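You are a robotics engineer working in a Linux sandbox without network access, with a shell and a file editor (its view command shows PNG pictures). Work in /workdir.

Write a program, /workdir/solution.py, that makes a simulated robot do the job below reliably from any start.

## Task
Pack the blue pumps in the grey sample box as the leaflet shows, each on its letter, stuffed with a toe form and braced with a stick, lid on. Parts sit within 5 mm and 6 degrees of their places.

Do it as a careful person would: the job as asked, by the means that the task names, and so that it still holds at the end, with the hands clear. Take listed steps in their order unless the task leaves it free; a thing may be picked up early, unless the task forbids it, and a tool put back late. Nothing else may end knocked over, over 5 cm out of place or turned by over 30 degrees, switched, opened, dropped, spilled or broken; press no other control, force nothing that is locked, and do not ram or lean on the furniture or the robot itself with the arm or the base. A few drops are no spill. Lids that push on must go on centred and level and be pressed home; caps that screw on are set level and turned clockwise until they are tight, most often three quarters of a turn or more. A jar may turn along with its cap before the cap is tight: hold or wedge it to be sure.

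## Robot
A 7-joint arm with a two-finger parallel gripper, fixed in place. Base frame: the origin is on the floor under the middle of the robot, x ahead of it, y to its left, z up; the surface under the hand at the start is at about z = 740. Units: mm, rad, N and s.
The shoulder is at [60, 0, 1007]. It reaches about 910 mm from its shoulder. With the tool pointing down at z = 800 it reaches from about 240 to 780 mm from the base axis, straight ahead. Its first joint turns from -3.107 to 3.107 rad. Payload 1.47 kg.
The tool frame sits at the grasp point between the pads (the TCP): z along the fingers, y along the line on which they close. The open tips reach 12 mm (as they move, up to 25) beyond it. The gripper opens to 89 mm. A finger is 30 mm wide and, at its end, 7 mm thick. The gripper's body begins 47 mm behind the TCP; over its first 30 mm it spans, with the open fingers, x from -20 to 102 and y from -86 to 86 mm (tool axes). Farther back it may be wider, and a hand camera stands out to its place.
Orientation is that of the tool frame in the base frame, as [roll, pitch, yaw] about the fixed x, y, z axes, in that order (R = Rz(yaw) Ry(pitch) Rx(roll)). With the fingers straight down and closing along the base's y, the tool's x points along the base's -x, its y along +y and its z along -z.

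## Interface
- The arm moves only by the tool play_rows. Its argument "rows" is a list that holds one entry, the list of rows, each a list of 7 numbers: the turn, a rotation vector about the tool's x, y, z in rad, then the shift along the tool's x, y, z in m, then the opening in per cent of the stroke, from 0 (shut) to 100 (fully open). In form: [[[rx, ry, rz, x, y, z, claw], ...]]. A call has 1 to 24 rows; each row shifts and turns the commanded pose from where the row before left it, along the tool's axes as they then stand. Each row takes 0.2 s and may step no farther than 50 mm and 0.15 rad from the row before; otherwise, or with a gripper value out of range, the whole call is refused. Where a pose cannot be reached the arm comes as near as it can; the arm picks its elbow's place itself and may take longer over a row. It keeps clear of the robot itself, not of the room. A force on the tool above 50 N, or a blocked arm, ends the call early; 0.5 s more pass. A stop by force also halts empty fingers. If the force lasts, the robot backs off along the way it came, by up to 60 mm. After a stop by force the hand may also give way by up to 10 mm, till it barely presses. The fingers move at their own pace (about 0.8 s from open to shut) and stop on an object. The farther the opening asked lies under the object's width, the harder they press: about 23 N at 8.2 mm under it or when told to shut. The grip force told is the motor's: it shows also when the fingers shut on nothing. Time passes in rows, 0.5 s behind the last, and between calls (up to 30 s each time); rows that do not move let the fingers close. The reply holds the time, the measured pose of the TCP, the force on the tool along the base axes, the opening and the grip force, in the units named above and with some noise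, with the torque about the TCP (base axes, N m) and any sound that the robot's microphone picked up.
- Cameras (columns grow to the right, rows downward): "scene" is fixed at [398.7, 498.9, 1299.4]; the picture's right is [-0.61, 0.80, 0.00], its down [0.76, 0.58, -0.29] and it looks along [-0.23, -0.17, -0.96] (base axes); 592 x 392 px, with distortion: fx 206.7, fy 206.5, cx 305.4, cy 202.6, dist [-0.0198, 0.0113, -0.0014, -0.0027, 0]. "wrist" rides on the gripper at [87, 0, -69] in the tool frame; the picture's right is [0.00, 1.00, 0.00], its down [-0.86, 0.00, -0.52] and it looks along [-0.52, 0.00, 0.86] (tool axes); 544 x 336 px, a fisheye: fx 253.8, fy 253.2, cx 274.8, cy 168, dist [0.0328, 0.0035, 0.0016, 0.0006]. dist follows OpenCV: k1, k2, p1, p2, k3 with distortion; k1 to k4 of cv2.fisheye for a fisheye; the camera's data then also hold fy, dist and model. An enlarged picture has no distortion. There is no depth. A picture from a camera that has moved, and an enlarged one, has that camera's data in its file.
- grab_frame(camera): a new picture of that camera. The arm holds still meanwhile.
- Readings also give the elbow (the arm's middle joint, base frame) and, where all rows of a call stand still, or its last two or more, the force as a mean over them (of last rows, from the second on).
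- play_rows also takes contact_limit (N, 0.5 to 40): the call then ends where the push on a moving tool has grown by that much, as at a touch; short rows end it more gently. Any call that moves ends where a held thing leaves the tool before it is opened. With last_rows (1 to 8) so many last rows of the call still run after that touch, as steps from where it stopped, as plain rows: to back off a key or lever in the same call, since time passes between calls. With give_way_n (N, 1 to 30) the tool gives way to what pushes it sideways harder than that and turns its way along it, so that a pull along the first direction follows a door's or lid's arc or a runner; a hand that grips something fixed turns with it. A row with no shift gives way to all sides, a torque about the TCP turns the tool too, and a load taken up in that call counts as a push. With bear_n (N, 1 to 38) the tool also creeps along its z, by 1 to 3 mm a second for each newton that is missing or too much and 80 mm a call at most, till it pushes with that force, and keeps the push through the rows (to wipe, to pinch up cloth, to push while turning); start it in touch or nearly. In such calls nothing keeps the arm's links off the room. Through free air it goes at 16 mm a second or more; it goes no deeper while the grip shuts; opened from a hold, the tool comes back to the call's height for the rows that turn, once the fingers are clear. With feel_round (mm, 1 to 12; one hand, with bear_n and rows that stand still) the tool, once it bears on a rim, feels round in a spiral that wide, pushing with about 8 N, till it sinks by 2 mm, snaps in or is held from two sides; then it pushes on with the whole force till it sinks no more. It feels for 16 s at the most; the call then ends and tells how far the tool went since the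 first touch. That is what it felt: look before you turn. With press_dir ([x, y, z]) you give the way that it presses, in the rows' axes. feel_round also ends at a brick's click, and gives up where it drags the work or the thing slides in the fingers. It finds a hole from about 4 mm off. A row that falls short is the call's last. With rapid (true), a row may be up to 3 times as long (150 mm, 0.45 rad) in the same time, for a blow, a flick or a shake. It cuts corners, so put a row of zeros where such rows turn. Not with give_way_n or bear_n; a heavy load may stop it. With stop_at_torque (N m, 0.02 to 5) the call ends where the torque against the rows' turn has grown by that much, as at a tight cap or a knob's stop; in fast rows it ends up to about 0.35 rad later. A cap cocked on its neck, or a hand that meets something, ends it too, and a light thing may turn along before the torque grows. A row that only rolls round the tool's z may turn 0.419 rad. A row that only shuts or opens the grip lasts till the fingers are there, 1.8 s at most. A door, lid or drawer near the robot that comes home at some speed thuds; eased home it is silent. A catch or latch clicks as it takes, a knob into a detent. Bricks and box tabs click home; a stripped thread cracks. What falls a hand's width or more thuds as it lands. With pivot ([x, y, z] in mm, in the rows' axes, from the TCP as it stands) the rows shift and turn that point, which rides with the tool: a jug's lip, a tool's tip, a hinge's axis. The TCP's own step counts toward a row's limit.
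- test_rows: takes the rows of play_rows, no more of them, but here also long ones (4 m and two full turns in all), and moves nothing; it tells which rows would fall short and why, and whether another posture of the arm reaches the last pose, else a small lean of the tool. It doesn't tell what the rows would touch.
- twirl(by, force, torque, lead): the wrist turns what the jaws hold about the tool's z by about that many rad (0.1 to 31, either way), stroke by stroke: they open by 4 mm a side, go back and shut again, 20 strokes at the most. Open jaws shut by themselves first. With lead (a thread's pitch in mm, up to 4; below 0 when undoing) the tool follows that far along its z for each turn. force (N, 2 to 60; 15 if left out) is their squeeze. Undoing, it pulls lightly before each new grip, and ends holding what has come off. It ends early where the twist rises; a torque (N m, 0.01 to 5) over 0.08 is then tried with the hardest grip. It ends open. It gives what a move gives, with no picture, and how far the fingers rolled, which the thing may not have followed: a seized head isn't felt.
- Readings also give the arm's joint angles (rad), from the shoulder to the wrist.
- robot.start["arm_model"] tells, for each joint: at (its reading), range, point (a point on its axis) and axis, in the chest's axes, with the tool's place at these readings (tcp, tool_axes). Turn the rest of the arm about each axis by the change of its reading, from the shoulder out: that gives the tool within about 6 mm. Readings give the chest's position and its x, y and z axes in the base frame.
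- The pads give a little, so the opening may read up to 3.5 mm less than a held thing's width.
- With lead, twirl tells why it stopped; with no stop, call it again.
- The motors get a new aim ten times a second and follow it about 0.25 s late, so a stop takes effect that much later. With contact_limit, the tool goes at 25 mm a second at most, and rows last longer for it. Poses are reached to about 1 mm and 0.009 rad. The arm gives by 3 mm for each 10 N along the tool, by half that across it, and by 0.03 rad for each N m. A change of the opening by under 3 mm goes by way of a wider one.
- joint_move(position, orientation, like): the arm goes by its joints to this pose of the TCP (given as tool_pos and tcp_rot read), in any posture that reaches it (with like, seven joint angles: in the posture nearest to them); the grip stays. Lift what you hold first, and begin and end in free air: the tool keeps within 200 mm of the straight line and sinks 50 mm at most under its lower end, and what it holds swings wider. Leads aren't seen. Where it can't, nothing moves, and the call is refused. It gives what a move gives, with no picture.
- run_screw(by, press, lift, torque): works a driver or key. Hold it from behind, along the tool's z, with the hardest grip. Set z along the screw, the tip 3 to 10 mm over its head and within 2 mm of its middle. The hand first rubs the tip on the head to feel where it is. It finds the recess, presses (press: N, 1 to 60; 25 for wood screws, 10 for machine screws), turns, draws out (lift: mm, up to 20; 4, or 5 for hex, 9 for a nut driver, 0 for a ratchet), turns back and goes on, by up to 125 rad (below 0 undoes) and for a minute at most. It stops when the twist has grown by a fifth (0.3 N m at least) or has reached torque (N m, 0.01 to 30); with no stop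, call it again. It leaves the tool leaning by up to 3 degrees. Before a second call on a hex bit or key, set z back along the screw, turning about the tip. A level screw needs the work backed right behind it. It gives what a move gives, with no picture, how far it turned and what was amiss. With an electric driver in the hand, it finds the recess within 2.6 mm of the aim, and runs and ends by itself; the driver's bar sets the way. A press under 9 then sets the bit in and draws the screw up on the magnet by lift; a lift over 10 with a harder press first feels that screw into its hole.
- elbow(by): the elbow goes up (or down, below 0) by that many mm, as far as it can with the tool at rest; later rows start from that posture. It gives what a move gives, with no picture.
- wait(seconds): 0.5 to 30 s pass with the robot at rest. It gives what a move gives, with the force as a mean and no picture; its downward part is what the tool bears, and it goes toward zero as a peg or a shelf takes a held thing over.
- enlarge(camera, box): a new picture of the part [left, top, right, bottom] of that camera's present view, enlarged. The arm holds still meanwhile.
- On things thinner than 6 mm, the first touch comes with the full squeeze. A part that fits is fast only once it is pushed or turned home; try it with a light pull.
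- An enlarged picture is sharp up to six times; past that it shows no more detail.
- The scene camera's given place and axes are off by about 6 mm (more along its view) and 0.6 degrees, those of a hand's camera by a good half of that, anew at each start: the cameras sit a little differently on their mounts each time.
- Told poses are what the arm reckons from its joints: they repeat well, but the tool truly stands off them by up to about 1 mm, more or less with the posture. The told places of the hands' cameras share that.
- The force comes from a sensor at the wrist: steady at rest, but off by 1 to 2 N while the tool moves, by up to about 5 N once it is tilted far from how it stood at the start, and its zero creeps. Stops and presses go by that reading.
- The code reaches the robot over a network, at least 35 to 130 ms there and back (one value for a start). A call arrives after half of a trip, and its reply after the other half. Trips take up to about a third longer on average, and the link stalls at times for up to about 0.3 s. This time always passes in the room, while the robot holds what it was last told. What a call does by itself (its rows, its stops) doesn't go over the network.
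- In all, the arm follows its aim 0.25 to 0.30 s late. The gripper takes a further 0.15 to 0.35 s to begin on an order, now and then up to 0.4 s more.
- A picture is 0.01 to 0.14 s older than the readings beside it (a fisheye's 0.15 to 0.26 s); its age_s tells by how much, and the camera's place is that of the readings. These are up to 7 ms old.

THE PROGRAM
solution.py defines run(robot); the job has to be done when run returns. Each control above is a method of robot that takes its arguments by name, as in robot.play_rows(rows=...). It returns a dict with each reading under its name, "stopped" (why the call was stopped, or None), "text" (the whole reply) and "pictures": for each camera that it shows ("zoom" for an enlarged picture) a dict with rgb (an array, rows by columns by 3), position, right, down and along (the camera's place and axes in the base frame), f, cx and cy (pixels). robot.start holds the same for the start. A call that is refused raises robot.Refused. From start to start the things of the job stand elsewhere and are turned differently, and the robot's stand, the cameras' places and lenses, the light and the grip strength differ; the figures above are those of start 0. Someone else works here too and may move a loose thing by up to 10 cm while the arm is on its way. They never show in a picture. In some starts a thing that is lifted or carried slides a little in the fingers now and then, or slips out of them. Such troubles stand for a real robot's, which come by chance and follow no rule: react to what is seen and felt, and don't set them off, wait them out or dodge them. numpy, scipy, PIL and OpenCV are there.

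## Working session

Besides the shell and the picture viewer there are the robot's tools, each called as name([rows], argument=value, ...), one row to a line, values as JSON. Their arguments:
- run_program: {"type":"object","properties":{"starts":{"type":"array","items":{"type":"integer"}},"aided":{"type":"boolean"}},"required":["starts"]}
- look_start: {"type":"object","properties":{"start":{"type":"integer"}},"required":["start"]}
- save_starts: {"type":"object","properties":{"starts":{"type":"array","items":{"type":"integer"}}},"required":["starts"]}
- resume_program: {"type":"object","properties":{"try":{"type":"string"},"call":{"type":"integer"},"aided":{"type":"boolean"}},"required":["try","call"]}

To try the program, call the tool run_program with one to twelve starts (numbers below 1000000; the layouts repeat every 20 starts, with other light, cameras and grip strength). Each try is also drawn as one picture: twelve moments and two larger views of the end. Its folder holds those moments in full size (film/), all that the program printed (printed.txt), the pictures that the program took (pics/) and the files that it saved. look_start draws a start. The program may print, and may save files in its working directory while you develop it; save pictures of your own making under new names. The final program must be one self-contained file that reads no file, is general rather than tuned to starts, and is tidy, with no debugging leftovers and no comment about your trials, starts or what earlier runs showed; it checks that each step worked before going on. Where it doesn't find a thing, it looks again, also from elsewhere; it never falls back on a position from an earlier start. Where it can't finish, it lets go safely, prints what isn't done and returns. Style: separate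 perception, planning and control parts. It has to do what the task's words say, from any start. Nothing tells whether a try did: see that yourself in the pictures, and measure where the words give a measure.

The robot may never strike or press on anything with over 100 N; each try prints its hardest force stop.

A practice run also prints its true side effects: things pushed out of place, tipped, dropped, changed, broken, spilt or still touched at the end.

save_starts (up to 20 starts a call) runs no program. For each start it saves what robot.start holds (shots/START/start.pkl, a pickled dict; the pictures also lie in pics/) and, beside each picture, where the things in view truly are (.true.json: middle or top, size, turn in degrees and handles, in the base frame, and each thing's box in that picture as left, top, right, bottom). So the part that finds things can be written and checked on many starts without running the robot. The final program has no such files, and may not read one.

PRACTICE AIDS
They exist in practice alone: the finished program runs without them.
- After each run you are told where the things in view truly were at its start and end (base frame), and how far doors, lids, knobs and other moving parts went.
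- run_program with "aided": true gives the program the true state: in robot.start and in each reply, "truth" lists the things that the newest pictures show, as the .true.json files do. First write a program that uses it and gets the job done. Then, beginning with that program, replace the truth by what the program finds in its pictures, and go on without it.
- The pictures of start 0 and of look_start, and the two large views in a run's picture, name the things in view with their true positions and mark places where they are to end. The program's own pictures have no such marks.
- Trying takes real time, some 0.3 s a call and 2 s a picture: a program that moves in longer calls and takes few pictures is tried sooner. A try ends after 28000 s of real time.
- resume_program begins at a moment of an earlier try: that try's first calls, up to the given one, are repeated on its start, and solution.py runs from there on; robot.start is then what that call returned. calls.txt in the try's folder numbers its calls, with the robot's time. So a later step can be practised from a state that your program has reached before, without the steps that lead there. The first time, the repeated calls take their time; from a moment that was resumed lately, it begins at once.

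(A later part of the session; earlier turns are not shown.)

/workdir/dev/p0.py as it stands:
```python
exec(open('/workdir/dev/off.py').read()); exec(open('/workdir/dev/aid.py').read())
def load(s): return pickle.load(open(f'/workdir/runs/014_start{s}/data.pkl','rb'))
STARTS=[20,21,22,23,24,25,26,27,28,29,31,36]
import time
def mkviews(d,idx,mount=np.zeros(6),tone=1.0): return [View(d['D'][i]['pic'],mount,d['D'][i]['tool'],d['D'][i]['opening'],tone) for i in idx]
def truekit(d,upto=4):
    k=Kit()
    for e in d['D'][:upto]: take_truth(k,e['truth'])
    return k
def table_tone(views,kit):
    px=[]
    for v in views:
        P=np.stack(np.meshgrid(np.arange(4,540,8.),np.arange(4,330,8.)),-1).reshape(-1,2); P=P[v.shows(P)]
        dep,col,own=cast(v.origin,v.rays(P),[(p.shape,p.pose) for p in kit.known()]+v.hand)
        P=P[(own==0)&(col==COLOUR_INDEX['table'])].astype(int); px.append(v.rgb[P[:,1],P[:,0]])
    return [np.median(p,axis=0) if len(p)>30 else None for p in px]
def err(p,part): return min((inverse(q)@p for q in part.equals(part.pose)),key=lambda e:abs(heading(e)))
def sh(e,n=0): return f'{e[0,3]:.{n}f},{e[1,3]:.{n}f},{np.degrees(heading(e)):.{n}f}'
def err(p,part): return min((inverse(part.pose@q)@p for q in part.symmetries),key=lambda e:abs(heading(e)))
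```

```bash
cd /workdir; cat dev/src/40_eye.py; cat dev/kin.py; echo ------; cat dev/t_lid2.py; echo -----; cat /tmp/t.py; echo ------; cat dev/log.py; echo -----; cat dev/res.py dev/r.py
```

```text
# ======================================================================================
# Perception: where the things are
# ======================================================================================

CONVINCING = 0.33


def lying(shape, spread):
    """The spread of a guess that may slide and turn on what it lies on."""
    return spread, spread, 0, 0, 0, min(0.15, 1.3 * spread / shape.radius)


class Eye:
    """Keeps the poses of the kit's things up to date from wrist-camera pictures."""

    def __init__(self, kit):
        self.kit, self.mount, self.tone = kit, None, 1.0

    def view(self, picture, tool, opening):
        """A picture made ready for use. The first one has to show the open fingers."""
        if self.mount is None:
            first = View(picture, np.zeros(6), tool, opening, 150 / np.median(picture["rgb"]))
            self.mount = seat_camera([first])
            self.tone = white_balance([first], [(FINGERTIPS, tool)], "hand")
        return View(picture, self.mount, tool, opening, self.tone)

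    def scene(self, *but):
        return [(part.shape, part.pose) for part in self.kit.known(*but)]

    def find_table(self, views):
        station = self.kit.station
        spots = Chart(views, shift(*SHOULDER[:2], TABLE), (1600, 1600), 14).search(*table_swatch(), 3)
        best = max((fit(views, Guess(station.shape, spot, lying(station.shape, 15)), []) for spot in spots),
                   key=lambda guess: guess.merit)
        if best.merit > CONVINCING:
            station.pose = best.pose
        return best.merit > CONVINCING

    def balance(self, views):
        self.tone = white_balance(views, self.scene(), "table")
        for view in views:
            view.retone(self.tone)

    def calibrate(self, views):
        """Refits the camera's seat together with all that the views show with open fingers."""
        parts = self.kit.known()
        guesses = [Guess(part.shape, part.pose, lying(part.shape, 5)) for part in parts]
        fingers = Guess(FINGERTIPS, np.eye(4), np.zeros(6), rides=True)
        self.mount = settle(views, [*guesses, fingers], [], (4, 2.5, 1.5, 1, 1), self.mount)
        for part, guess in zip(parts, guesses):
            part.pose = guess.pose

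    def _fits(self, part, views, starts):
        """The part fitted from several starting poses, each time with what is packed into it."""
        others, cargo = self.scene(part), self._cargo(part)
        return [fit(views, Guess(part.shape, start, lying(part.shape, 6)),
                    others + [(shape, start @ pose) for shape, pose in cargo]) for start in starts]

    def _cargo(self, part):
        return [(rider.shape, inverse(part.pose) @ rider.pose) for rider in self.kit.riders(part)]

    def _likely_places(self, part, views, nearby):
        kit = self.kit
        cell = np.clip(part.shape.radius / 22, 3, 7)
        middle, size = kit.station.pose @ shift(TABLE_DEPTH / 2), (TABLE_DEPTH + 20, 2 * TABLE_SIDE + 20)
        if nearby:
            middle, size = shift(*part.pose[:2, 3], TABLE), np.full(2, 240 + 2 * part.shape.radius)
        chart = Chart(views, middle, size, cell, self.scene(part))
        places = []
        for rest in part.rests:
            pattern = swatch([(part.shape, rest), *self._cargo(part)], cell)
            places += [spot @ rest for spot in chart.search(*pattern, 4, part.twofold)]
        if part in kit.sticks and kit.rest.pose is not None:
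            places += [kit.rest.pose @ notch for notch in NOTCHES]
        return places

    def locate(self, part, views, nearby=False):
        """Searches the table, or the part's surroundings, for it; tells whether it was found."""
        last = [] if part.pose is None else [part.pose]
        guesses = self._fits(part, views, last + self._likely_places(part, views, nearby))
        merits = [guess.merit + 0.04 * (k < len(last)) for k, guess in enumerate(guesses)]
        for k, guess in enumerate(guesses):
            if part.twin and part.twin.pose is not None and gap(guess.pose, part.twin.pose)[0] < 20:
                merits[k] = 0
        best = guesses[int(np.argmax(merits))]
        if max(merits) <= CONVINCING:
            return False
        pose = part.nearest(best.pose, part.pose) if last else best.pose
        unmoved = last and gap(pose, part.pose)[0] < 3
        self.kit.move(part, blend(part.pose, pose, 0.6) if unmoved else pose)
        return True

    def tell_pumps_apart(self, views):
        """Swaps the places of the two pumps if their outlines fit better that way."""
        left, right = self.kit.pumps
        others = self.scene(left, right)
        (left_here, left_there), (right_there, right_here) = (
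            [fit(views, Guess(pump.shape, place.pose, lying(pump.shape, 6)), others) for place in (left, right)]
            for pump in (left, right))
        if left_there.merit + right_there.merit > left_here.merit + right_here.merit:
            left.pose, right.pose = left_there.pose, right_there.pose

    def track(self, part, views, spread=None):
        """Refits a part near where it was; tells whether it is there."""
        spread = lying(part.shape, 1.5) if spread is None else spread
        guess = fit(views, Guess(part.shape, part.pose, spread), self.scene(part) + [
            (rider.shape, rider.pose) for rider in self.kit.riders(part)])
        if guess.merit > CONVINCING:
            self.kit.move(part, guess.pose)
        return guess.merit > CONVINCING

    def still_there(self, part, view, shape=None):
        """Whether a view, which need not be good for measuring, shows a part where it was."""
        guess = fit([view], Guess(shape or part.shape, part.pose, lying(part.shape, 3)), self.scene(part))
        distance, angle = gap(guess.pose, part.pose)
        return guess.merit > CONVINCING and distance < 4.5 and angle < rad(5)

    def find_lid_on_box(self, view):
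        """Finds the lid down on the box or riding on its rim; tells whether it is there at all."""
        box, lid = self.kit.box, self.kit.lid
        sink = LID_HEIGHT - CARD
        starts = [shift(z=BOX_HEIGHT - sink * share) @ turn(x=x * sink / BOX_WIDTH, y=y * sink / BOX_LENGTH)
                  for share, x, y in ((1, 0, 0), (0, 0, 0), (0.5, 1, 0), (0.5, -1, 0), (0.5, 0, 1), (0.5, 0, -1))]
        best = max((fit([view], Guess(lid.shape, box.pose @ start, (7, 7, 3, 0.03, 0.02, 0.04)), [])
                    for start in starts), key=lambda guess: guess.merit)
        if best.merit > CONVINCING:
            lid.pose = best.pose
        return best.merit > CONVINCING

    def missed(self, view, parts):
        """Those of the parts that the view should show well, and does not."""
        gone = []
        for part in parts:
            guess = Guess(part.shape, part.pose, lying(part.shape, 2))
            settle([view], [guess], [item for item in self.scene() if item[1] is not part.pose], (2.5,))
            if guess.seen > 45 and guess.support < 0.25:
                gone.append(part)
        return gone

    def refit_load(self, view):
        """Finds how the load sits in the fingers now; tells whether it is seen there."""
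        kit = self.kit
        for spread in ((0.7, 0.6, 3, 0.03, 0.04, 0.03), (5, 1, 7, 0.06, 0.25, 0.06)):
            guess = fit([view], Guess(kit.load.shape, kit.hold, spread, shift(z=12), rides=True), self.scene(kit.load))
            if guess.merit > CONVINCING:
                kit.hold = guess.pose
                kit.move(kit.load, view.tool @ kit.hold)
                return True
        return False


import pickle
AM=pickle.load(open('/workdir/shots/19/start.pkl','rb'))['arm_model']
def fk(q):
    T=shift(0,0,1007); P=[];A=[]
    for qi,at,p,a in zip(q,AM['at'],AM['point'],AM['axis']):
        P.append(carry(T,p)); A.append(T[:3,:3]@unit(a)); T=T@about(p,turn(*unit(a)*(qi-at)))
    E=shift(*AM['tcp']); E[:3,:3]=Rotation.from_matrix(np.array(AM['tool_axes']).T).as_matrix()
    return T@E,np.array(P),np.array(A)
def ik(goal,q,fix=None,n=60):
    q=np.array(q,float)
    for _ in range(n):
        T,P,A=fk(q); J=np.vstack([np.cross(A,T[:3,3]-P).T/300,A.T]); e=np.r_[(goal[:3,3]-T[:3,3])/300,rotation_vector(goal@inverse(T))]
        if fix is not None: J[:,fix]=0
        if np.linalg.norm(e)<1e-4: return q
        d=J.T@np.linalg.solve(J@J.T+1e-4*np.eye(6),e); q+=d/max(1,np.abs(d).max()/.3)
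    return None
def mast_gap(q):
    T,P,A=fk(q); f0=P[4]-A[4]*342.5*np.sign((P[4]-P[3])@A[4])
    segs=[(P[1],P[3]),(f0,P[4]),(P[4],P[6]),(P[6]-40*T[:3,2],T[:3,3]-60*T[:3,2])]
    return np.array([np.hypot(*(np.linspace(a,b,30)[:,:2]-(-102,168)).T).min() for a,b in segs])
------
exec(open('/workdir/dev/t_plan.py').read().split('for s,k in kits():')[0]); exec(open('/workdir/dev/kin.py').read())
C=[]
for s,k in kits():
    task=lid_task(k); p=k.lid; k.divider.pose=None
    if not helpful_slides(k,task): mv=plan_box_turn(k,task)[1]; print(s,'turn',np.degrees(heading(mv)),(mv@k.box.pose-k.box.pose)[:2,3]); k.box.pose=mv@k.box.pose
    way,touch,sl=plan_drag(k,task); p.pose=sl@p.pose; g,h,way=plan_pick(k,task)
    L=lookout(k.station,p.pose[:3,3],380); C.append((s,k,g,h,way,ik(L,upright_posture(L)),task))
def trial(like,up,verbose=False):
    W=[]
    for s,k,g,h,way,q0,task in C:
        H=raised(way[0],up); q=q1=ik(H,np.array(like)+np.eye(7)[0]*heading(k.station.pose)); G=[]
        if q is None: return
        for T in straight(H,way[2],40)+straight(way[2],k.lid.pose@g,40): q=ik(T,q); G.append(mast_gap(q).min())
        qg=q; body=hand(32)+k.lid.solids.at(h); up_=aloft(body,k.lid.pose@g); tp=task.tool_path(h); G2=[]; E=[]
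        for T in straight(k.lid.pose@g,up_,40)+route(k.station,body,up_,aloft(body,tp[0]))+tp if verbose else []:
            q=ik(T,q); G2.append(mast_gap(q).min()); E.append(fk(q)[1][3][2]-740)
        path=[q0+(q1-q0)*t for t in np.linspace(0,1,12)]
        W.append((min(G),min(mast_gap(x).min() for x in path),room(k.known()).clearance(hand(50),[fk(x)[0] for x in path]),fk(qg)[1][3][2]-740,np.degrees(qg[1])))
        if verbose: print(s,np.degrees(q1),np.degrees(qg),np.degrees(q),np.array(W[-1][:4]),round(min(G2)),round(min(E)))
    print(np.degrees(like),up,np.min(W,0),np.max(W,0)[-1])
if __name__=='__main__':
  for like in ([25,55,85,135,-85,135,60],[35,60,80,135,-90,135,55],[35,75,85,130,-90,150,50],[30,45,80,135,-80,125,55],[40,65,70,130,-95,140,60]):
    for up in (0,50): trial(rad(like),up)
-----
__name__='x'; exec(open('/workdir/dev/t_lid2.py').read())
for s,k,g,h,way,q0,task in C:
    S=inverse(k.station.pose); H=shift(*k.station.pose[:3,:3]@(40,70,80))@way[0]
    L=fk(q0)[0]; Q=[q0]+[ik(blend(L,H,u),q0+(level_posture(H)-q0)*u) for u in (1/3,2/3,1)]; q=q1=Q[-1]; G=[]
    for T in straight(H,way[0],40)+straight(way[0],way[1],40)+straight(way[1],way[2],40)+straight(way[2],k.lid.pose@g,40): q=ik(T,q); G.append(mast_gap(q).min())
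    qg=q; body=hand(32)+k.lid.solids.at(h); w,mg=way_out(room(k.known(k.lid)),body,raised(k.lid.pose@g,16)); tp=task.tool_path(h); G2=[];E=[]
    for T in w[:2]+straight(w[1],w[2],40)+route(k.station,body,w[2],aloft(body,tp[0]))+tp:
        q=ik(T,q); G2.append(mast_gap(q).min()); E.append(fk(q)[1][3][2]-740)
    path=[a+(b-a)*t for a,b in zip(Q,Q[1:]) for t in np.linspace(0,1,7)]
    print(s,(S@k.lid.pose)[:2,3],f'skew {np.degrees(np.arctan2(g[1,2],g[0,2])):.0f}','gaps',round(min(G)),round(min(G2)),round(min(mast_gap(x).min() for x in path)),'elbow z',round(min(E)),'sink',np.min([fk(x)[0][2,3]-740 for x in path]).round())
------
# ---- dev logging (monkeypatch)
exec(open('/workdir/dev/aid.py').read())
import pickle,traceback,time as _t
class LG: f=None; P=None; T=None; D=[]; depth=0; n=0
def log(*a):
    LG.f.write(f"[{LG.P.arm.reply['time']:.0f}|{LG.n}] "+' '.join(map(str,a))+'\n'); LG.f.flush()
def terr(part,pose=None):
    pose=part.pose if pose is None else pose
    c=[q for q in LG.T.parts if q.name==part.name and q.pose is not None]
    if not c or pose is None: return '-'
    q=min(c,key=lambda q:gap(q.pose,pose)[0]); e=min((inverse(q.pose@s)@pose for s in part.symmetries),key=lambda e:abs(heading(e)))
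    return f"({e[0,3]:.1f},{e[1,3]:.1f},{e[2,3]:.1f},{np.degrees(heading(e)):.1f}|t{np.degrees(tilt(pose)):.0f}/{q.truth.get('tilt')})"
_note=Arm._note
def note(s,r):
    _note(s,r); LG.n+=1
    if s.stopped and LG.P: log('  STOP',s.stopped[11:58],'F',s.force,'w',s.opening)
def picture(s):
    r=LG.r=s.robot.grab_frame(camera='wrist'); LG.n+=1
    if 'truth' in r:
        for p in LG.T.parts[1:]:
            if sum(t['name']==getattr(p,'truth',{}).get('name') for t in r['truth'])==2: p.pose=None
        take_truth(LG.T,r['truth'])
    return r['pictures']['wrist']
Arm._note=note; Arm.picture=picture
_fo=Arm.follow
def fo(s,poses,step=48.0,**o):
    r=_fo(s,poses,step,**o); d,a=gap(s.pose,poses[-1])
    if r and (d>1.5 or a>.012) and 'bear_n' not in o: log(f'  short {d:.1f} {a:.3f} q',np.degrees(s.joints).round().astype(int))
    return r
Arm.follow=fo
_re=Arm.raise_elbow
def re_(s):
    q=s.joints; _re(s)
    if q is not s.joints: log('  elbow',np.degrees(q[2]).round(),np.degrees(s.joints[2]).round())
Arm.raise_elbow=re_
_so=Arm.set_opening
def so(s,o):
    _so(s,o)
    if o==0: log('  shut',s.opening)
Arm.set_opening=so
_look=Packer.look
def look(s):
    v=_look(s); k=s.kit
    LG.D.append(dict(pic=LG.r['pictures']['wrist'],tool=s.arm.pose.copy(),opening=s.arm.opening,truth=LG.r.get('truth'),n=LG.n,poses=[p.pose for p in k.parts],hosts=[k.parts.index(p.host) if p.host else None for p in k.parts],load=k.parts.index(k.load) if k.load else None,hold=k.hold,mount=s.eye.mount,tone=s.eye.tone))
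    return v
Packer.look=look
_fit=fit
def fit(views,guess,others):
    g=_fit(views,guess,others); LG.G.append(g); return g
LG.G=[]
def wrap_eye(name):
    f=getattr(Eye,name)
    def g(s,*a,**k):
        LG.G=[]; h=s.kit.hold; r=f(s,*a,**k); p=s.kit.load if name=='refit_load' else s.kit.lid if name=='find_lid_on_box' else a[0]
        b=max(LG.G,key=lambda g:g.merit); x=''
        if name=='refit_load': x=f'dh {(s.kit.hold[:3,3]-h[:3,3])} {np.degrees(rotation_vector(s.kit.hold@inverse(h)))}'
        if name=='still_there': x='fit'+terr(p,b.pose)
        if len(LG.D)>6 or not r: log(f'  #{len(LG.D)-1}',name[:5],p.name,'OK' if r else 'FAIL',f'm{b.merit:.2f} n{b.seen:.0f} c{b.colour:.2f}',terr(p),x)
        return r
    setattr(Eye,name,g)
for n_ in ('locate','track','refit_load','still_there','find_lid_on_box'): wrap_eye(n_)
def wrap_job(name,after=None):
    f=getattr(Packer,name)
    def g(s,*a,**k):
        t=a[0] if a and isinstance(a[0],Task) else None
        if not after: log(name.upper(),t.part.name if t else '')
        try: return f(s,*a,**k)
        finally:
            if after: log(name.upper(),after(s,t))
    setattr(Packer,name,g)
def true_misfit(s,t):
    def tr(p):
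        c=[q for q in LG.T.parts if q.name==p.name and q.pose is not None]
        return min(c,key=lambda q:gap(q.pose,p.pose)[0]).pose if c else p.pose
    seat=tr(t.host)@t.seat; e=inverse(seat)@t.part.nearest(tr(t.part),seat); m=inverse(t.host.pose@t.seat)@t.part.nearest(t.part.pose,t.host.pose@t.seat)
    return f'{t.part.name} est {m[:3,3]} {np.degrees(heading(m)):.1f} true {e[:3,3]} {np.degrees(heading(e)):.1f}'
for n_ in ('drag','fetch','deliver','press_lid','turn_box'): wrap_job(n_)
wrap_job('verify',true_misfit)
wrap_job('survey',lambda s,t:' '.join(p.name[:7]+terr(p).split('|')[0] for p in s.kit.parts[1:]))
_init=Packer.__init__
def init(s,r): _init(s,r); LG.P=s
Packer.__init__=init
_run=run
def run(robot):
    global print
    LG.f=open('log.txt','w'); LG.T=Kit(); LG.D=[]; LG.n=-1; LG.P=None
    print=lambda *a: log('PRINT',*a)
    try: _run(robot)
    except Exception: log('CRASH',traceback.format_exc()[-900:])
    finally:
        log('END cpu',round(_t.process_time())); pickle.dump(LG.D,open('data.pkl','wb'))
-----
# resume support: RES=(run name, call)
def _survey(s):
    import glob
    D=pickle.load(open(glob.glob(f'/workdir/runs/{RES[0]}*/data.pkl')[0],'rb')); e=[e for e in D if e['n']<=RES[1]][-1]; k=s.kit; LG.D[:]=D[:7]; LG.n=RES[1]
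    for p,T,h in zip(k.parts,e['poses'],e['hosts']): p.pose=T; p.host=None if h is None else k.parts[h]
    if e['load'] is not None: k.load=k.parts[e['load']]; k.hold=e['hold']
    s.eye.mount=e['mount']; s.eye.tone=e['tone']; s.arm.claw=0. if k.load else 100*s.arm.opening/88.9
    if len(RES)>2: RES[2](s)
Packer.survey=_survey
_co=Packer.carry_out
Packer.carry_out=lambda s,t: None if t.part.host else _co(s,t)
_run2=run
def run(robot):
    robot.start=dict(robot.wait(seconds=.5)); _run2(robot)
"replay helpers for logged runs"
exec(open('/workdir/dev/off.py').read()); exec(open('/workdir/dev/aid.py').read())
def rload(name): return pickle.load(open(glob.glob(f'/workdir/runs/{name}*/data.pkl')[0],'rb'))
def state(e):
    k=Kit()
    for p,T,h in zip(k.parts,e['poses'],e['hosts']): p.pose=T; p.host=None if h is None else k.parts[h]
    if e['load'] is not None: k.load=k.parts[e['load']]; k.hold=e['hold']
    E=Eye(k); E.mount=e['mount']; E.tone=e['tone']
    return k,E,E.view(e['pic'],e['tool'],e['opening'])
def tr(e,name): return [t for t in e['truth'] if t['name']==name]
```

```bash
cd /workdir; cat dev/src/30_vision.py
```

```text
# ======================================================================================
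# Perception: cameras and model fitting
# ======================================================================================

# Brightness and two colour differences; the colour differences count more, since shade
# changes them less.
OPPONENT = np.array([[1 / 3, 1 / 3, 1 / 3], [1.6, -1.6, 0.0], [-0.8, -0.8, 1.6]], np.float32)
MOUNT_SPREAD = np.array([4.0, 4.0, 6.0, 0.007, 0.007, 0.007])
FINGERTIPS = Shape(fingertip_pieces())


def tint(rgb):
    """Logarithms of the brightness and of two colour ratios; shade changes only the first."""
    logs = np.log(np.asarray(rgb, np.float32) + 15)
    return logs @ np.array([[1 / 3, 1, -0.5], [1 / 3, -1, -0.5], [1 / 3, 0, 1]], np.float32)


TINTS = tint(PALETTE)
TINT_SPREADS = np.hypot((0.25, 0.022, 0.034), 0.3 * (TINTS - tint(COLOURS["floor"])) * (0.6, 1, 1))


def likeness(tints, colours):
    """From 0 to 1, how well tints agree with colours of the palette."""
    misfit = np.sum(((tints - TINTS[colours]) / TINT_SPREADS[colours]) ** 2, axis=-1)
    return (1 / (1 + (misfit / 4) ** 2)).astype(np.float32)


class View:
    """One picture with its camera."""

    def __init__(self, picture, mount=np.zeros(6), tool=np.eye(4), opening=FULL_OPENING, tone=1.0):
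        self.rgb, self.tool = np.asarray(picture["rgb"]), tool
        self.told = shift(*picture["position"])
        axes = np.array([picture["right"], picture["down"], picture["along"]], float).T
        self.told[:3, :3] = Rotation.from_matrix(axes).as_matrix()
        self.focal = np.array([picture["f"], picture.get("fy", picture["f"])], float)
        self.centre = np.array([picture["cx"], picture["cy"]], float) - 0.5
        self.fisheye = picture["dist"] if picture.get("model") == "fisheye" else None
        self.size = np.array(self.rgb.shape[1::-1])
        self.hand = [(Shape(blocks(hand_bounds(opening)[:-3], "hand")), tool)]
        self.remount(mount)
        self.retone(tone)

    def retone(self, tone):
        toned = (self.rgb * tone).astype(np.float32)
        self.cues = cv2.GaussianBlur(toned, (0, 0), 0.7) @ OPPONENT.T
        self.tints = tint(cv2.GaussianBlur(toned, (0, 0), 1.0))

    def remount(self, mount):
        self.pose = self.told @ motion(mount)
        self.origin = self.pose[:3, 3]

    def _bend(self, angle):
        square = angle * angle
        k1, k2, k3, k4 = self.fisheye
        return 1 + square * (k1 + square * (k2 + square * (k3 + square * k4)))

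    def pixels_of(self, local):
        """Pixels of points that are given in the camera's own axes."""
        if self.fisheye is None:
            flat = local[..., :2] / np.maximum(local[..., 2:], 1e-3)
        else:
            radius = np.linalg.norm(local[..., :2], axis=-1, keepdims=True) + 1e-9
            angle = np.arctan2(radius, local[..., 2:])
            flat = local[..., :2] / radius * angle * self._bend(angle)
        return flat * self.focal + self.centre

    def project(self, points):
        return self.pixels_of((np.asarray(points, float) - self.origin) @ self.pose[:3, :3])

    def rays(self, pixels):
        flat = (np.asarray(pixels, float) - self.centre) / self.focal
        if self.fisheye is None:
            local = np.concatenate([flat, np.ones_like(flat[..., :1])], axis=-1)
        else:
            bent = np.linalg.norm(flat, axis=-1, keepdims=True) + 1e-9
            angle = bent
            for _ in range(8):
                angle = bent / self._bend(angle)
            local = np.concatenate([flat / bent * np.sin(angle), np.cos(angle)], axis=-1)
        return unit(local) @ self.pose[:3, :3].T

    def on_plane(self, pixels, z):
        rays = self.rays(pixels)
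        return self.origin + rays * (z - self.origin[2]) / np.minimum(rays[..., 2:], -1e-3)

    def shows(self, pixels, margin=3):
        inside = np.all((pixels > margin) & (pixels < self.size - 1 - margin), axis=-1)
        if self.fisheye is not None:
            inside &= np.linalg.norm(pixels - self.centre, axis=-1) < 0.49 * self.size[0]
        return inside

    def lattice(self, step):
        """Evenly spaced pixels, in rows and columns."""
        return np.stack(np.meshgrid(*(np.arange(step / 2, n, step) for n in self.size)), axis=-1)

    def read(self, pixels, image=None):
        """The picture's values at a two-dimensional array of pixels."""
        pixels = np.clip(pixels, -1e4, 1e4).astype(np.float32)
        return cv2.remap(self.cues if image is None else image, pixels[..., 0], pixels[..., 1],
                         cv2.INTER_LINEAR, borderMode=cv2.BORDER_REPLICATE)


def cast(origin, rays, scene):
    """Depth, colour and number of the first of the scene's (shape, pose) that each ray meets."""
    depth = np.full(len(rays), np.inf)
    colour = np.full(len(rays), COLOUR_INDEX["table"])
    owner = np.full(len(rays), -1)
    for number, (shape, pose) in enumerate(scene):
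        eye = (origin - pose[:3, 3]) @ pose[:3, :3]
        local = rays @ pose[:3, :3]
        reach = shape.middle - eye
        near = np.flatnonzero(reach @ reach - np.maximum(local @ reach, 0) ** 2 < shape.radius ** 2)
        if not len(near):
            continue
        a, b, c = (shape.triangles - eye).transpose(1, 0, 2)
        volume = np.sum(a * np.cross(b, c), axis=1)
        walls = [np.cross(p, q).T * np.sign(volume) for p, q in ((a, b), (b, c), (c, a))]
        for part in np.array_split(near, 1 + len(near) * len(volume) // 400000):
            u, v, w = (local[part] @ wall for wall in walls)
            with np.errstate(divide="ignore", invalid="ignore"):
                hits = np.where((u >= 0) & (v >= 0) & (w > 0), np.abs(volume) / (u + v + w), np.inf)
            first = hits.argmin(axis=1)
            found = hits[np.arange(len(part)), first]
            closer = found < depth[part]
            part = part[closer]
            depth[part], colour[part], owner[part] = found[closer], shape.colours[first[closer]], number
    return depth, colour, owner


class Outline:
    """Points on the edges of a shape that one view should show, and the steps found near them."""

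    def __init__(self, view, shape, pose, others, reach, count=260):
        self.view = view
        a, b, left, right = shape.corners[shape.edges.T]
        eye = carry(inverse(pose), view.origin)
        across = np.cross(a - eye, b - eye)
        folds = np.sum(across * (left - eye), axis=1) * np.sum(across * (right - eye), axis=1) > 0
        facing = unit(np.cross(b - a, left - a))
        hollow = np.sum(facing * unit(right - a), axis=1) * np.sign(np.sum(facing * (eye - a), axis=1))
        edges = np.flatnonzero(folds | (shape.marked & (hollow < 0.02)))
        lengths = np.linalg.norm(np.cross(unit(a - eye), unit(b - eye)), axis=1)[edges]
        ends = np.cumsum(lengths)
        spacing = max(ends[-1] / (2.5 * count), 3 / view.focal[0])
        stations = np.arange(spacing / 2, ends[-1], spacing)
        slot = np.searchsorted(ends, stations)
        self.edges, self.shares = edges[slot], ((ends[slot] - stations) / lengths[slot])[:, None]
        along = (b - a)[self.edges]
        self.points = a[self.edges] + along * self.shares
        world = carry(pose, self.points)
        self.pixels = view.project(world)
        tangents = unit(view.project(carry(pose, self.points + 0.2 * unit(along))) - self.pixels)
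        self.normals = tangents @ np.array([[0.0, 1.0], [-1.0, 0.0]])
        self.depths = np.linalg.norm(world - view.origin, axis=1)
        self._keep(view.shows(self.pixels))
        self.scene = [(shape, pose), *others]
        self._keep(cast(view.origin, view.rays(self.pixels), self.scene)[0] > self.depths - 1.0)
        self._predict_steps()
        self._measure_steps(reach)

    def _keep(self, chosen):
        for name in ("edges", "shares", "points", "pixels", "normals", "depths"):
            setattr(self, name, getattr(self, name)[chosen])

    def _predict_steps(self):
        """Drops points next to something in front, and notes the colours to either side."""
        view = self.view
        sides = self.pixels + np.array([-3.5, -1.0, 1.0, 3.5])[:, None, None] * self.normals
        depth, colour, owner = (values.reshape(4, -1) for values in
                                cast(view.origin, view.rays(sides.reshape(-1, 2)), self.scene))
        clear = ~np.any((owner > 0) & (depth < self.depths - 4), axis=0)
        clear &= np.any(owner[1:3] == 0, axis=0)
        self._keep(clear)
        self.steps = (PALETTE[colour[2]] - PALETTE[colour[1]])[clear] @ OPPONENT.T
        self.plain = np.linalg.norm(self.steps, axis=1) < 18

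    def _measure_steps(self, reach):
        """For each point, how well the picture shows its step at each offset across the edge."""
        self.scales = self.view.focal[0] / self.depths
        self.strength = np.zeros((0, 3))
        self.offsets = np.arange(-1.0, 2.0)
        if not len(self.points):
            return
        half = int(np.clip(reach * np.median(self.scales), 3, 90))
        self.offsets = np.arange(-half, half + 1.0)
        line = self.pixels[:, None] + np.arange(-half - 1, half + 2)[:, None] * self.normals[:, None]
        tangents = self.normals[:, None, ::-1] * (1, -1)
        profile = sum(self.view.read(line + k * tangents) for k in (-1.5, 0, 1.5)) / 3
        slope = profile[:, 2:] - profile[:, :-2]
        expected = np.linalg.norm(self.steps, axis=1, keepdims=True)
        signed = np.einsum("nkc,nc->nk", slope, unit(self.steps))
        signed *= np.clip(signed / (np.linalg.norm(slope, axis=2) + 1e-6) / 0.6, 0, 1)
        response = np.where(self.plain[:, None], np.linalg.norm(slope, axis=2), signed.clip(0))
        response *= self.view.shows(line[:, 1:-1], 1)
        self.strength = response ** 2 / (response ** 2 + (6 + 0.07 * expected) ** 2)
        self.response = response
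        self.weights = np.where(self.plain, 0.4, 1.0)

    def match(self, width):
        """Each point's offset in pixels to its best step within about this width, and its worth."""
        if not len(self.points):
            return np.zeros(0), np.zeros(0)
        low, mid, high = self.response[:, :-2], self.response[:, 1:-1], self.response[:, 2:]
        spread = np.maximum(width * self.scales, 1.2)[:, None]
        worth = self.strength[:, 1:-1] * ((mid >= low) & (mid > high))
        best = np.argmax(worth * np.exp(-0.5 * (self.offsets[1:-1] / spread) ** 2), axis=1)
        low, mid, high, worth = (v[np.arange(len(best)), best] for v in (low, mid, high, worth))
        fine = np.clip(0.5 * (low - high) / np.minimum(low - 2 * mid + high, -1e-6), -0.5, 0.5)
        return self.offsets[1:-1][best] + fine, worth * (worth > 0.2)

    def colouring(self):
        """How well the shape's visible faces have their colours, pixel by pixel."""
        low, high = self.pixels.min(axis=0), self.pixels.max(axis=0)
        pixels = np.random.default_rng(0).uniform(low, high, (400, 2))
        pixels = pixels[self.view.shows(pixels)]
        _, colours, owners = cast(self.view.origin, self.view.rays(pixels), self.scene)
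        return likeness(self.view.read(pixels[None], self.view.tints)[0], colours)[owners == 0]

    def slide(self, pose, mount=np.eye(4)):
        """How far, in pixels across their edges, the points lie from where they were laid out."""
        local = carry(inverse(self.view.pose @ mount) @ pose, self.points)
        return np.sum((self.view.pixels_of(local) - self.pixels) * self.normals, axis=1)


class Guess:
    """A shape at a supposed pose, which a fit may move about `pivot` by roughly `spread`.

    The pose of a shape that rides with the tool is given in the tool's frame.
    """

    def __init__(self, shape, pose, spread, pivot=None, rides=False):
        self.shape, self.start, self.spread, self.rides = shape, pose, np.array(spread, float), rides
        self.pivot = shift(*pose[:3, 3]) if pivot is None else pivot
        self.step = np.zeros(6)
        self.seen = self.support = self.colour = 0.0

    def moved_by(self, step):
        return self.pivot @ motion(step * self.spread) @ inverse(self.pivot) @ self.start

    @property
    def pose(self):
        return self.moved_by(self.step)

    @property
    def merit(self):
        """The share of the outline that lies on edges, less if little shows or its colours are wrong."""
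        return self.support * self.seen / (self.seen + 8) * min(1, self.colour / 0.25)

    def placed(self, view, nudge=0.0):
        pose = self.moved_by(self.step + nudge)
        return view.tool @ pose if self.rides else pose

    def slopes(self, outline):
        """Pixels that each point of an outline slides for a unit step."""
        return np.stack([outline.slide(self.placed(outline.view, 0.01 * k)) for k in np.eye(6)], 1) / 0.01


def outlines(views, guesses, others, reach):
    """(guess's number, outline) for each guess in each view that shows some of it."""
    found = []
    for view in views:
        placed = [(guess.shape, guess.placed(view)) for guess in guesses]
        for k, guess in enumerate(guesses):
            around = placed[:k] + placed[k + 1:] + list(others) + view.hand
            if guess.shape is FINGERTIPS:
                around = []
            outline = Outline(view, *placed[k], around, reach)
            if len(outline.points) > 5:
                found.append((k, outline))
    return found


def best_step(seen, slopes, tries=1500):
    """The step, within about two units, that lays the outlines' points on their strongest edges."""
    random = np.random.default_rng(0)
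    leaders = np.zeros((1, 6))
    for scatter, slack in ((1.0, 2.0), (0.35, 1.2), (0.12, 0.7)):
        steps = leaders[np.arange(tries) % len(leaders)] + scatter * random.normal(size=(tries, 6))
        steps[:len(leaders)] = leaders
        gain = np.zeros(tries)
        for outline, slope in zip(seen, slopes):
            blur = max(slack * np.median(outline.scales), 0.8)
            kernel = np.exp(-0.5 * (np.arange(-12, 13) / blur) ** 2)
            padded = np.pad(outline.strength, ((0, 0), (13, 13)))
            soft = np.max([w * padded[:, k:k + len(outline.offsets) + 2] for k, w in enumerate(kernel)], axis=0)
            slots = np.clip(np.rint(steps @ slope.T) - outline.offsets[0] + 1, 0, soft.shape[1] - 1).astype(int)
            gain += soft[np.arange(len(soft)), slots] @ outline.weights
        gain *= 1 - 0.004 * np.sum(steps ** 2, axis=1)
        leaders = steps[np.argsort(-gain)[:12]]
    return leaders[0]


def settle(views, guesses, others, widths, mount=None):
    """Moves the guesses onto the edges near them; with `mount`, also refits the camera's seat."""
    for width in widths:
        seen = outlines(views, guesses, others, 2.5 * width)
        if not seen:
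            break
        rows, offsets, worths, noises, reaches = [], [], [], [], []
        for k, outline in seen:
            row = np.zeros((len(outline.points), len(guesses) + 1, 6))
            row[:, k] = guesses[k].slopes(outline)
            if mount is not None:
                row[:, -1] = mount_slopes(outline, guesses[k].placed(outline.view))
            offset, worth = outline.match(width)
            rows.append(row.reshape(len(row), -1))
            offsets.append(offset)
            worths.append(worth * outline.weights * min(1, 60 / len(row)))
            noises.append(np.hypot(0.4, 0.4 * outline.scales))
            reaches.append(np.maximum(0.7 * width * outline.scales, 0.9))
        rows, offsets, worths, noises, reaches = map(np.concatenate, (rows, offsets, worths, noises, reaches))
        so_far = np.concatenate([guess.step for guess in guesses]
                                + [np.zeros(6) if mount is None else mount / MOUNT_SPREAD])
        step = np.zeros(len(so_far))
        for _ in range(8):
            weights = worths / (noises * (1 + ((offsets - rows @ step) / reaches) ** 2)) ** 2
            step = np.linalg.solve(rows.T @ (rows * weights[:, None]) + np.eye(len(step)),
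                                   rows.T @ (weights * offsets) - so_far)
        for guess, change in zip(guesses, step.reshape(-1, 6)):
            guess.step = guess.step + change
        if mount is not None:
            mount = mount + step[-6:] * MOUNT_SPREAD
            for view in views:
                view.remount(mount)
    rate(views, guesses, others)
    return mount


def mount_slopes(outline, pose):
    return np.stack([outline.slide(pose, motion(0.01 * k * MOUNT_SPREAD)) for k in np.eye(6)], 1) / 0.01


def rate(views, guesses, others):
    """Notes how much of each guess's outline is in view, and what share of that lies on edges."""
    totals = np.zeros((len(guesses), 3))
    for k, outline in outlines(views, guesses, others, 3):
        offset, worth = outline.match(1.0)
        close = np.exp(-0.5 * (offset / np.maximum(1.1 * outline.scales, 1.0)) ** 2)
        total, colouring = outline.weights.sum(), outline.colouring()
        totals[k] += total, (worth * close) @ outline.weights, total * colouring.sum() / max(len(colouring), 1)
    for guess, (total, hit, coloured) in zip(guesses, totals):
        guess.seen, guess.support, guess.colour = total, hit / max(total, 1e-6), coloured / max(total, 1e-6)


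def fit(views, guess, others):
    """Searches round a guess for its shape, and settles it there."""
    reach = 2.2 * max(guess.spread[:3].max(), guess.spread[3:].max() * guess.shape.radius * 0.7)
    seen = [outline for _, outline in outlines(views, [guess], others, reach)]
    if seen:
        guess.step = guess.step + best_step(seen, [guess.slopes(outline) for outline in seen])
        settle(views, [guess], others, (2.5, 1.4, 0.9))
    return guess


def seat_camera(views):
    """A first estimate of how the camera sits on the hand, from where it sees the open fingers."""
    fingers = Guess(FINGERTIPS, np.eye(4), np.zeros(6), rides=True)
    mount = np.zeros(6)
    for _ in range(2):
        seen = [outline for _, outline in outlines(views, [fingers], [], 16)]
        shifts = np.array([1, 1, 1, 0, 0, 0])
        slopes = [mount_slopes(outline, outline.view.tool) * shifts for outline in seen]
        mount = mount + best_step(seen, slopes) * shifts * MOUNT_SPREAD
        for view in views:
            view.remount(mount)
    return settle(views, [fingers], [], (1.5, 0.8), mount)


def white_balance(views, scene, colour):
    """Gains for red, green and blue that give what has a known colour in the scene that colour."""
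    samples = []
    for view in views:
        pixels = view.lattice(4).reshape(-1, 2)
        _, colours, owners = cast(view.origin, view.rays(pixels), scene + view.hand * (colour != "hand"))
        pixels = pixels[(colours == COLOUR_INDEX[colour]) & (owners == 0) & view.shows(pixels)]
        if len(pixels):
            samples.append(view.read(pixels[None], cv2.GaussianBlur(view.rgb.astype(np.float32), (0, 0), 1.5))[0])
    return COLOURS[colour] / np.median(np.concatenate(samples), axis=0)


class Chart:
    """What several views show of a stretch of the table from above, at a series of heights."""

    UNSEEN = 0.15

    def __init__(self, views, middle, size, cell, hiding=()):
        self.views, self.cell = views, cell
        self.frame = middle @ shift(-size[0] / 2, -size[1] / 2)
        x, y = np.meshgrid(*(np.arange(0, extent, cell) for extent in size), indexing="ij")
        self.points = carry(self.frame, np.stack([x, y, 0 * x], axis=-1))
        self.open = [self._open_pixels(view, [*view.hand, *hiding]) for view in views]
        self.layers = {}

    @staticmethod
    def _open_pixels(view, hiding):
        """Where the view shows a surface that things may lie on, rather than a known thing."""
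        pixels = view.lattice(4)
        colours = cast(view.origin, view.rays(pixels.reshape(-1, 2)), hiding)[1].reshape(pixels.shape[:2])
        free = np.isin(colours, [COLOUR_INDEX[c] for c in ("table", "ground", "steel", "green", "floor", "print")])
        return cv2.resize((free & view.shows(pixels)).astype(np.float32), tuple(view.size.tolist()))

    def evidence(self, level, colour):
        """How much each cell of a level looks like a colour; steep views count most."""
        if level not in self.layers:
            points, self.layers[level] = self.points + 10 * level * UP, []
            for view, free in zip(self.views, self.open):
                pixels = view.project(points)
                weight = unit(view.origin - points)[..., 2].clip(0) ** 6 * view.shows(pixels)
                weight *= view.read(pixels, free) > 0.99
                self.layers[level].append((weight.astype(np.float32), view.read(pixels, view.tints)))
        total, weights, table = 0.003 * self.UNSEEN, 0.003, COLOUR_INDEX["table"]
        for weight, tints in self.layers[level]:
            rival = 0 if colour == table else 0.8 * likeness(tints, table)
            total, weights = total + weight * likeness(tints, colour) * (1 - rival), weights + weight
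        return total / weights

    def search(self, points, colours, count, twofold=False):
        """The likeliest poses, best first, for a pattern of coloured points."""
        reach = np.linalg.norm(points[:, :2], axis=1).max()
        pad, (rows, columns) = int(reach / self.cell) + 2, self.points.shape[:2]
        keys = list(zip(np.rint(points[:, 2] / 10).astype(int), colours))
        padded = {key: np.pad(self.evidence(*key), pad, constant_values=self.UNSEEN) for key in set(keys)}
        angles = np.arange(0, np.pi * (2 - twofold), min(rad(15), 2 * self.cell / reach))
        scores = np.zeros((len(angles), rows, columns), np.float32)
        for angle, score in zip(angles, scores):
            cells = np.rint(carry(turn(z=angle), points)[:, :2] / self.cell).astype(int) + pad
            for (i, j), key in zip(cells, keys):
                score += padded[key][i:i + rows, j:j + columns]
        poses = []
        for _ in range(count):
            k, i, j = np.unravel_index(scores.argmax(), scores.shape)
            poses.append(self.frame @ shift(i * self.cell, j * self.cell) @ turn(z=angles[k]))
            near = int(np.ceil(0.3 * reach / self.cell))
            alike = np.abs(wrap((angles - angles[k]) * (1 + twofold))) < rad(35) * (1 + twofold)
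            scores[alike, max(i - near, 0):i + near + 1, max(j - near, 0):j + near + 1] = -1
        return poses


def swatch(scene, margin, count=170):
    """Points on and round some shapes with the colours that they show from anywhere well above."""
    corners = np.concatenate([carry(pose, shape.corners) for shape, pose in scene])
    low, high = corners.min(axis=0), corners.max(axis=0)
    random = np.random.default_rng(0)
    border = 4 + 2 * margin + 0.25 * high[2]
    aims = random.uniform(low - (border, border, 0), high + (border, border, 0), (3000, 3))
    eyes = (low + high) / 2 + 3000 * np.array([(x, y, 1) for x in (-0.2, 0.2) for y in (-0.2, 0.2)])
    eye = eyes[random.integers(len(eyes), size=len(aims))]
    points, colours = np.zeros_like(aims), np.zeros(len(aims), int)
    for origin in eyes:
        mine = np.all(eye == origin, axis=1)
        rays = unit(aims[mine] - origin)
        depth, colours[mine], _ = cast(origin, rays, scene)
        points[mine] = origin + rays * np.minimum(depth, (-1 - origin[2]) / rays[:, 2])[:, None]
    steady = np.all([cast(origin, unit(points - origin), scene)[1] == colours for origin in eyes], axis=0)
    points, colours = points[steady], colours[steady]
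    odds = 1 / np.sqrt(np.bincount(colours))[colours]
    chosen = random.choice(len(points), count, replace=False, p=odds / odds.sum())
    return points[chosen], colours[chosen]




def table_swatch():
    """Coloured points to either side of the table's three free edges."""
    marks = []
    for gap_to_edge in (12, 30):
        for y in np.linspace(-TABLE_SIDE + 30, TABLE_SIDE - 30, 30):
            marks += [(gap_to_edge, y, "table"), (-gap_to_edge, y, "ground")]
        for x, (side, colour) in itertools.product(np.linspace(20, TABLE_DEPTH - 20, 16), ((1, "steel"), (-1, "green"))):
            marks += [(x, side * (TABLE_SIDE - gap_to_edge), "table"), (x, side * (TABLE_SIDE + gap_to_edge), colour)]
    return np.array([(x, y, 0) for x, y, _ in marks]), np.array([COLOUR_INDEX[colour] for *_, colour in marks])
```

```bash
cd /workdir; cat dev/t_plan.py dev/aid.py; cat dev/src/20_mesh.py | head -90; time python3 /tmp/t.py
```

```text
exec(open('/workdir/dev/p0.py').read())
np.set_printoptions(precision=0)
def kits():
    for s in STARTS: yield s,truekit(load(s))
    for s in range(20):
        if s+20 in STARTS: continue
        k=Kit()
        for f in glob.glob(f'/workdir/shots/{s}/pics/*.true.json'):
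            j=json.load(open(f)); take_truth(k,j if isinstance(j,list) else j['things'])
        if k.station.pose is None: k.station.pose=shift(210.3,210.3,740)@turn(z=np.pi/4) if abs(heading(k.box.pose)+np.pi/4)<.3 else shift(298.2,0,740)
        yield s,k
for s,k in kits():
    o=[]; t=time.time(); here=overhead(k.box.pose[:3,3],420)
    TS=packing_order(k)
    for task in TS:
        p=task.part
        if p.pose is None or task.host.pose is None: o.append('?'); continue
        try:
            if p is k.carton: k.lid.pose=plan_drag(k,TS[-1])[2]@k.lid.pose
            pl=plan_pick(k,task); m=''
            if pl is None:
                way,touch,sl=plan_drag(k,task); route(k.station,hand(4),here,way[0]); here=sl@way[0]
                p.pose=sl@p.pose; m=f'D{(inverse(k.station.pose)[:3,:3]@sl[:3,3])[:2]}L{180-np.degrees(tilt(touch)):.0f}:'; pl=plan_pick(k,task)
            g,h,way=pl; c=rank_grips(k,task,p.pose)[0][0]
            route(k.station,hand(task.opening),here,way[0])
            body=hand(task.width)+p.solids.at(h); w,mg=way_out(room(k.known(p)),body,raised(p.pose@g,16))
            li=task.lead_in; m+=f'S{np.degrees(np.arctan2(g[1,2],g[0,2])):.0f}:'*(p is k.lid); T=task.host.pose@li[0]@inverse(h); here=raised(T,SAFE_HEIGHT-body.at(T).lowest()); r=route(k.station,body,w[2],here)
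            o.append(f'{m}{c:.0f}/{mg:.0f}'); p.host=task.host; k.move(p,task.host.pose@task.seat)
        except Trouble as e: o.append(f'!{p.name}: {e}')
    print(s,*o,f'{time.time()-t:.1f}s')
# ---- aided helpers (dev only)
np.set_printoptions(suppress=True,linewidth=200,precision=1)
def truth_pose(t):
    n=t['name']; c=np.array(t['centre'],float); y=rad(t['yaw']); h=t['size'][2]
    if n in('sample box','sample box lid','box divider','stick rest'): return shift(c[0],c[1],c[2]-h/2)@turn(z=y)
    T=shift(c[0],c[1],c[2]-h/2)@turn(z=y+np.pi/2)
    if n=='left blue pump': return T@shift(0,5,0)
    if n=='right blue pump': return T@shift(0,-5,0)
    if n=='shoe stick': return shift(*c)@turn(z=y+np.pi/2)
    if n=='leaflet': return at_height(T,740)@shift(298.5-722.3,0,0)
    return T
def take_truth(kit,things,only_new=False):
    m={'sample box':[kit.box],'sample box lid':[kit.lid],'box divider':[kit.divider],'left blue pump':kit.pumps[:1],'right blue pump':kit.pumps[1:],'pulp toe form':kit.forms,'shoe stick':kit.sticks,'stick rest':[kit.rest],'heel tip carton':[kit.carton],'drying sachet':[kit.sachet],'leaflet':[kit.station]}
    for t in things:
        if t['name'] not in m or t['name']=='leaflet' and t['size'][0]!=420: continue
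        T=truth_pose(t); ps=m[t['name']]
        d=[gap(p.pose,T)[0] if p.pose is not None else 25 for p in ps]; p=ps[int(np.argmin(d))]
        if only_new and p.pose is not None: continue
        if t['name']=='leaflet' and p.pose is not None: continue
        p.pose=T; p.truth=t
def show(T): return f"{T[:3,3]} h{np.degrees(heading(T)):.1f} t{np.degrees(tilt(T)):.1f}"
# ======================================================================================
# Models of the parts and of the hand
# ======================================================================================

COLOURS = {
    "table": (202, 187, 151), "charcoal": (76, 75, 67), "slate": (121, 123, 115), "rim": (121, 123, 115),
    "lining": (157, 154, 138), "floor": (192, 188, 168), "print": (178, 184, 191),
    "kraft": (117, 93, 58), "cut": (205, 160, 100), "blue": (50, 68, 120),
    "black": (62, 60, 56), "white": (245, 243, 226), "pulp": (255, 244, 213), "shade": (140, 135, 117),
    "cane": (218, 198, 139), "wood": (176, 143, 95), "red": (190, 60, 50),
    "band": (120, 180, 222), "hand": (49, 47, 41), "ground": (90, 91, 81),
    "steel": (138, 153, 158), "green": (131, 154, 121), "paper": (218, 209, 183),
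}
COLOUR_INDEX = {name: index for index, name in enumerate(COLOURS)}
PALETTE = np.array(list(COLOURS.values()), np.float32)


def sheet(grid, colours, closed=False):
    """Triangles between the rows of a grid of points; one colour, or one for each strip."""
    grid = np.asarray(grid, float)
    if closed:
        grid = np.concatenate([grid, grid[:, :1]], axis=1)
    if isinstance(colours, str):
        colours = [colours] * (len(grid) - 1)
    pieces = []
    for low, high, colour in zip(grid, grid[1:], colours):
        pieces.append((np.stack([low[:-1], low[1:], high[1:]], axis=1), colour))
        pieces.append((np.stack([low[:-1], high[1:], high[:-1]], axis=1), colour))
    return pieces


def fan(ring, colour):
    """Triangles that fill a convex ring of points."""
    ring = np.asarray(ring, float)
    return [(np.stack([np.broadcast_to(ring[0], ring[2:].shape), ring[1:-1], ring[2:]], 1), colour)]


def rectangle(x0, x1, y0, y1, z):
    return np.array([(x0, y0, z), (x1, y0, z), (x1, y1, z), (x0, y1, z)], float)


def centred(length, width, z, x=0.0, y=0.0):
    return rectangle(x - length / 2, x + length / 2, y - width / 2, y + width / 2, z)


def tube(rings, colour, end_colour=None):
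    """A closed solid through a series of convex rings."""
    return (sheet(rings, colour, closed=True) + fan(rings[0], colour)
            + fan(rings[-1], end_colour or colour))


def block(x0, x1, y0, y1, z0, z1, colour, top=None):
    return tube([rectangle(x0, x1, y0, y1, z0), rectangle(x0, x1, y0, y1, z1)], colour, top)


def moved(pieces, pose):
    return [(carry(pose, triangles), colour) for triangles, colour in pieces]


class Shape:
    """A coloured triangle mesh with the edges at which a picture of it may show a step."""

    def __init__(self, pieces):
        triangles = np.concatenate([piece for piece, _ in pieces])
        colours = np.concatenate([[COLOUR_INDEX[c]] * len(piece) for piece, c in pieces])
        normals = np.cross(triangles[:, 1] - triangles[:, 0], triangles[:, 2] - triangles[:, 0])
        self.kept = np.linalg.norm(normals, axis=1) > 1e-6
        self.triangles, self.colours = triangles[self.kept], colours[self.kept]
        self.corners = self.triangles.reshape(-1, 3)
        _, label = np.unique(self.corners.round(3) + 0.0, axis=0, return_inverse=True)
        label = label.ravel()
        sides = {}
        for face, k in itertools.product(range(len(self.triangles)), range(3)):
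            a, b, c = (3 * face + (k + i) % 3 for i in range(3))
            sides.setdefault(frozenset((label[a], label[b])), []).append((a, b, c, face))
        # For each edge: its ends, then the far corner of the face on either side.
        self.edges = np.array([(*uses[0][:3], uses[-1][2]) for uses in sides.values()])
        faces = np.array([(uses[0][3], uses[-1][3]) for uses in sides.values()])
        normals = unit(normals[self.kept])
        creased = np.abs(np.sum(normals[faces[:, 0]] * normals[faces[:, 1]], axis=1)) < 0.6
        self.marked = creased | (self.colours[faces[:, 0]] != self.colours[faces[:, 1]])
        self.low, self.high = self.corners.min(axis=0), self.corners.max(axis=0)
        self.middle = (self.low + self.high) / 2
        self.radius = np.linalg.norm(self.corners - self.middle, axis=1).max()


24 turn 14.999999999999998 [-21. -21.]
25 turn 14.999999999999998 [-11. -11.]
14 turn 5.0 [-11. -11.]
18 turn 5.0 [-11. -11.]
20 [130. 359.] skew 4 gaps 82 88 27 elbow z 293 sink 251.0
21 [137. 351.] skew -4 gaps 170 190 106 elbow z 330 sink 239.0
22 [130. 322.] skew 0 gaps 199 209 106 elbow z 326 sink 256.0
23 [138. 362.] skew 0 gaps 172 194 114 elbow z 342 sink 242.0
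24 [125. 347.] skew -4 gaps 102 102 34 elbow z 312 sink 245.0
25 [121. 335.] skew -4 gaps 110 110 35 elbow z 314 sink 243.0
26 [137. 343.] skew 0 gaps 179 197 108 elbow z 338 sink 245.0
27 [122. 357.] skew 4 gaps 87 89 23 elbow z 307 sink 249.0
28 [124. 352.] skew 0 gaps 94 96 28 elbow z 293 sink 248.0
29 [132. 353.] skew 12 gaps 177 211 183 elbow z 303 sink 244.0
31 [136. 325.] skew 4 gaps 197 199 158 elbow z 291 sink 242.0
36 [132. 314.] skew 0 gaps 186 198 98 elbow z 332 sink 247.0
10 [128. 358.] skew -4 gaps 86 87 24 elbow z 294 sink 250.0
12 [121. 353.] skew -8 gaps 104 104 34 elbow z 303 sink 244.0
13 [122. 330.] skew 4 gaps 103 104 29 elbow z 303 sink 246.0
14 [120. 348.] skew -8 gaps 107 106 33 elbow z 305 sink 244.0
15 [120. 342.] skew -4 gaps 104 103 29 elbow z 301 sink 245.0
17 [135. 367.] skew 0 gaps 86 89 36 elbow z 311 sink 249.0
18 [119. 349.] skew -8 gaps 102 101 27 elbow z 308 sink 246.0
19 [129. 344.] skew 0 gaps 170 188 102 elbow z 325 sink 241.0
real	0m38.587s
user	0m38.585s
sys	0m0.072s
```

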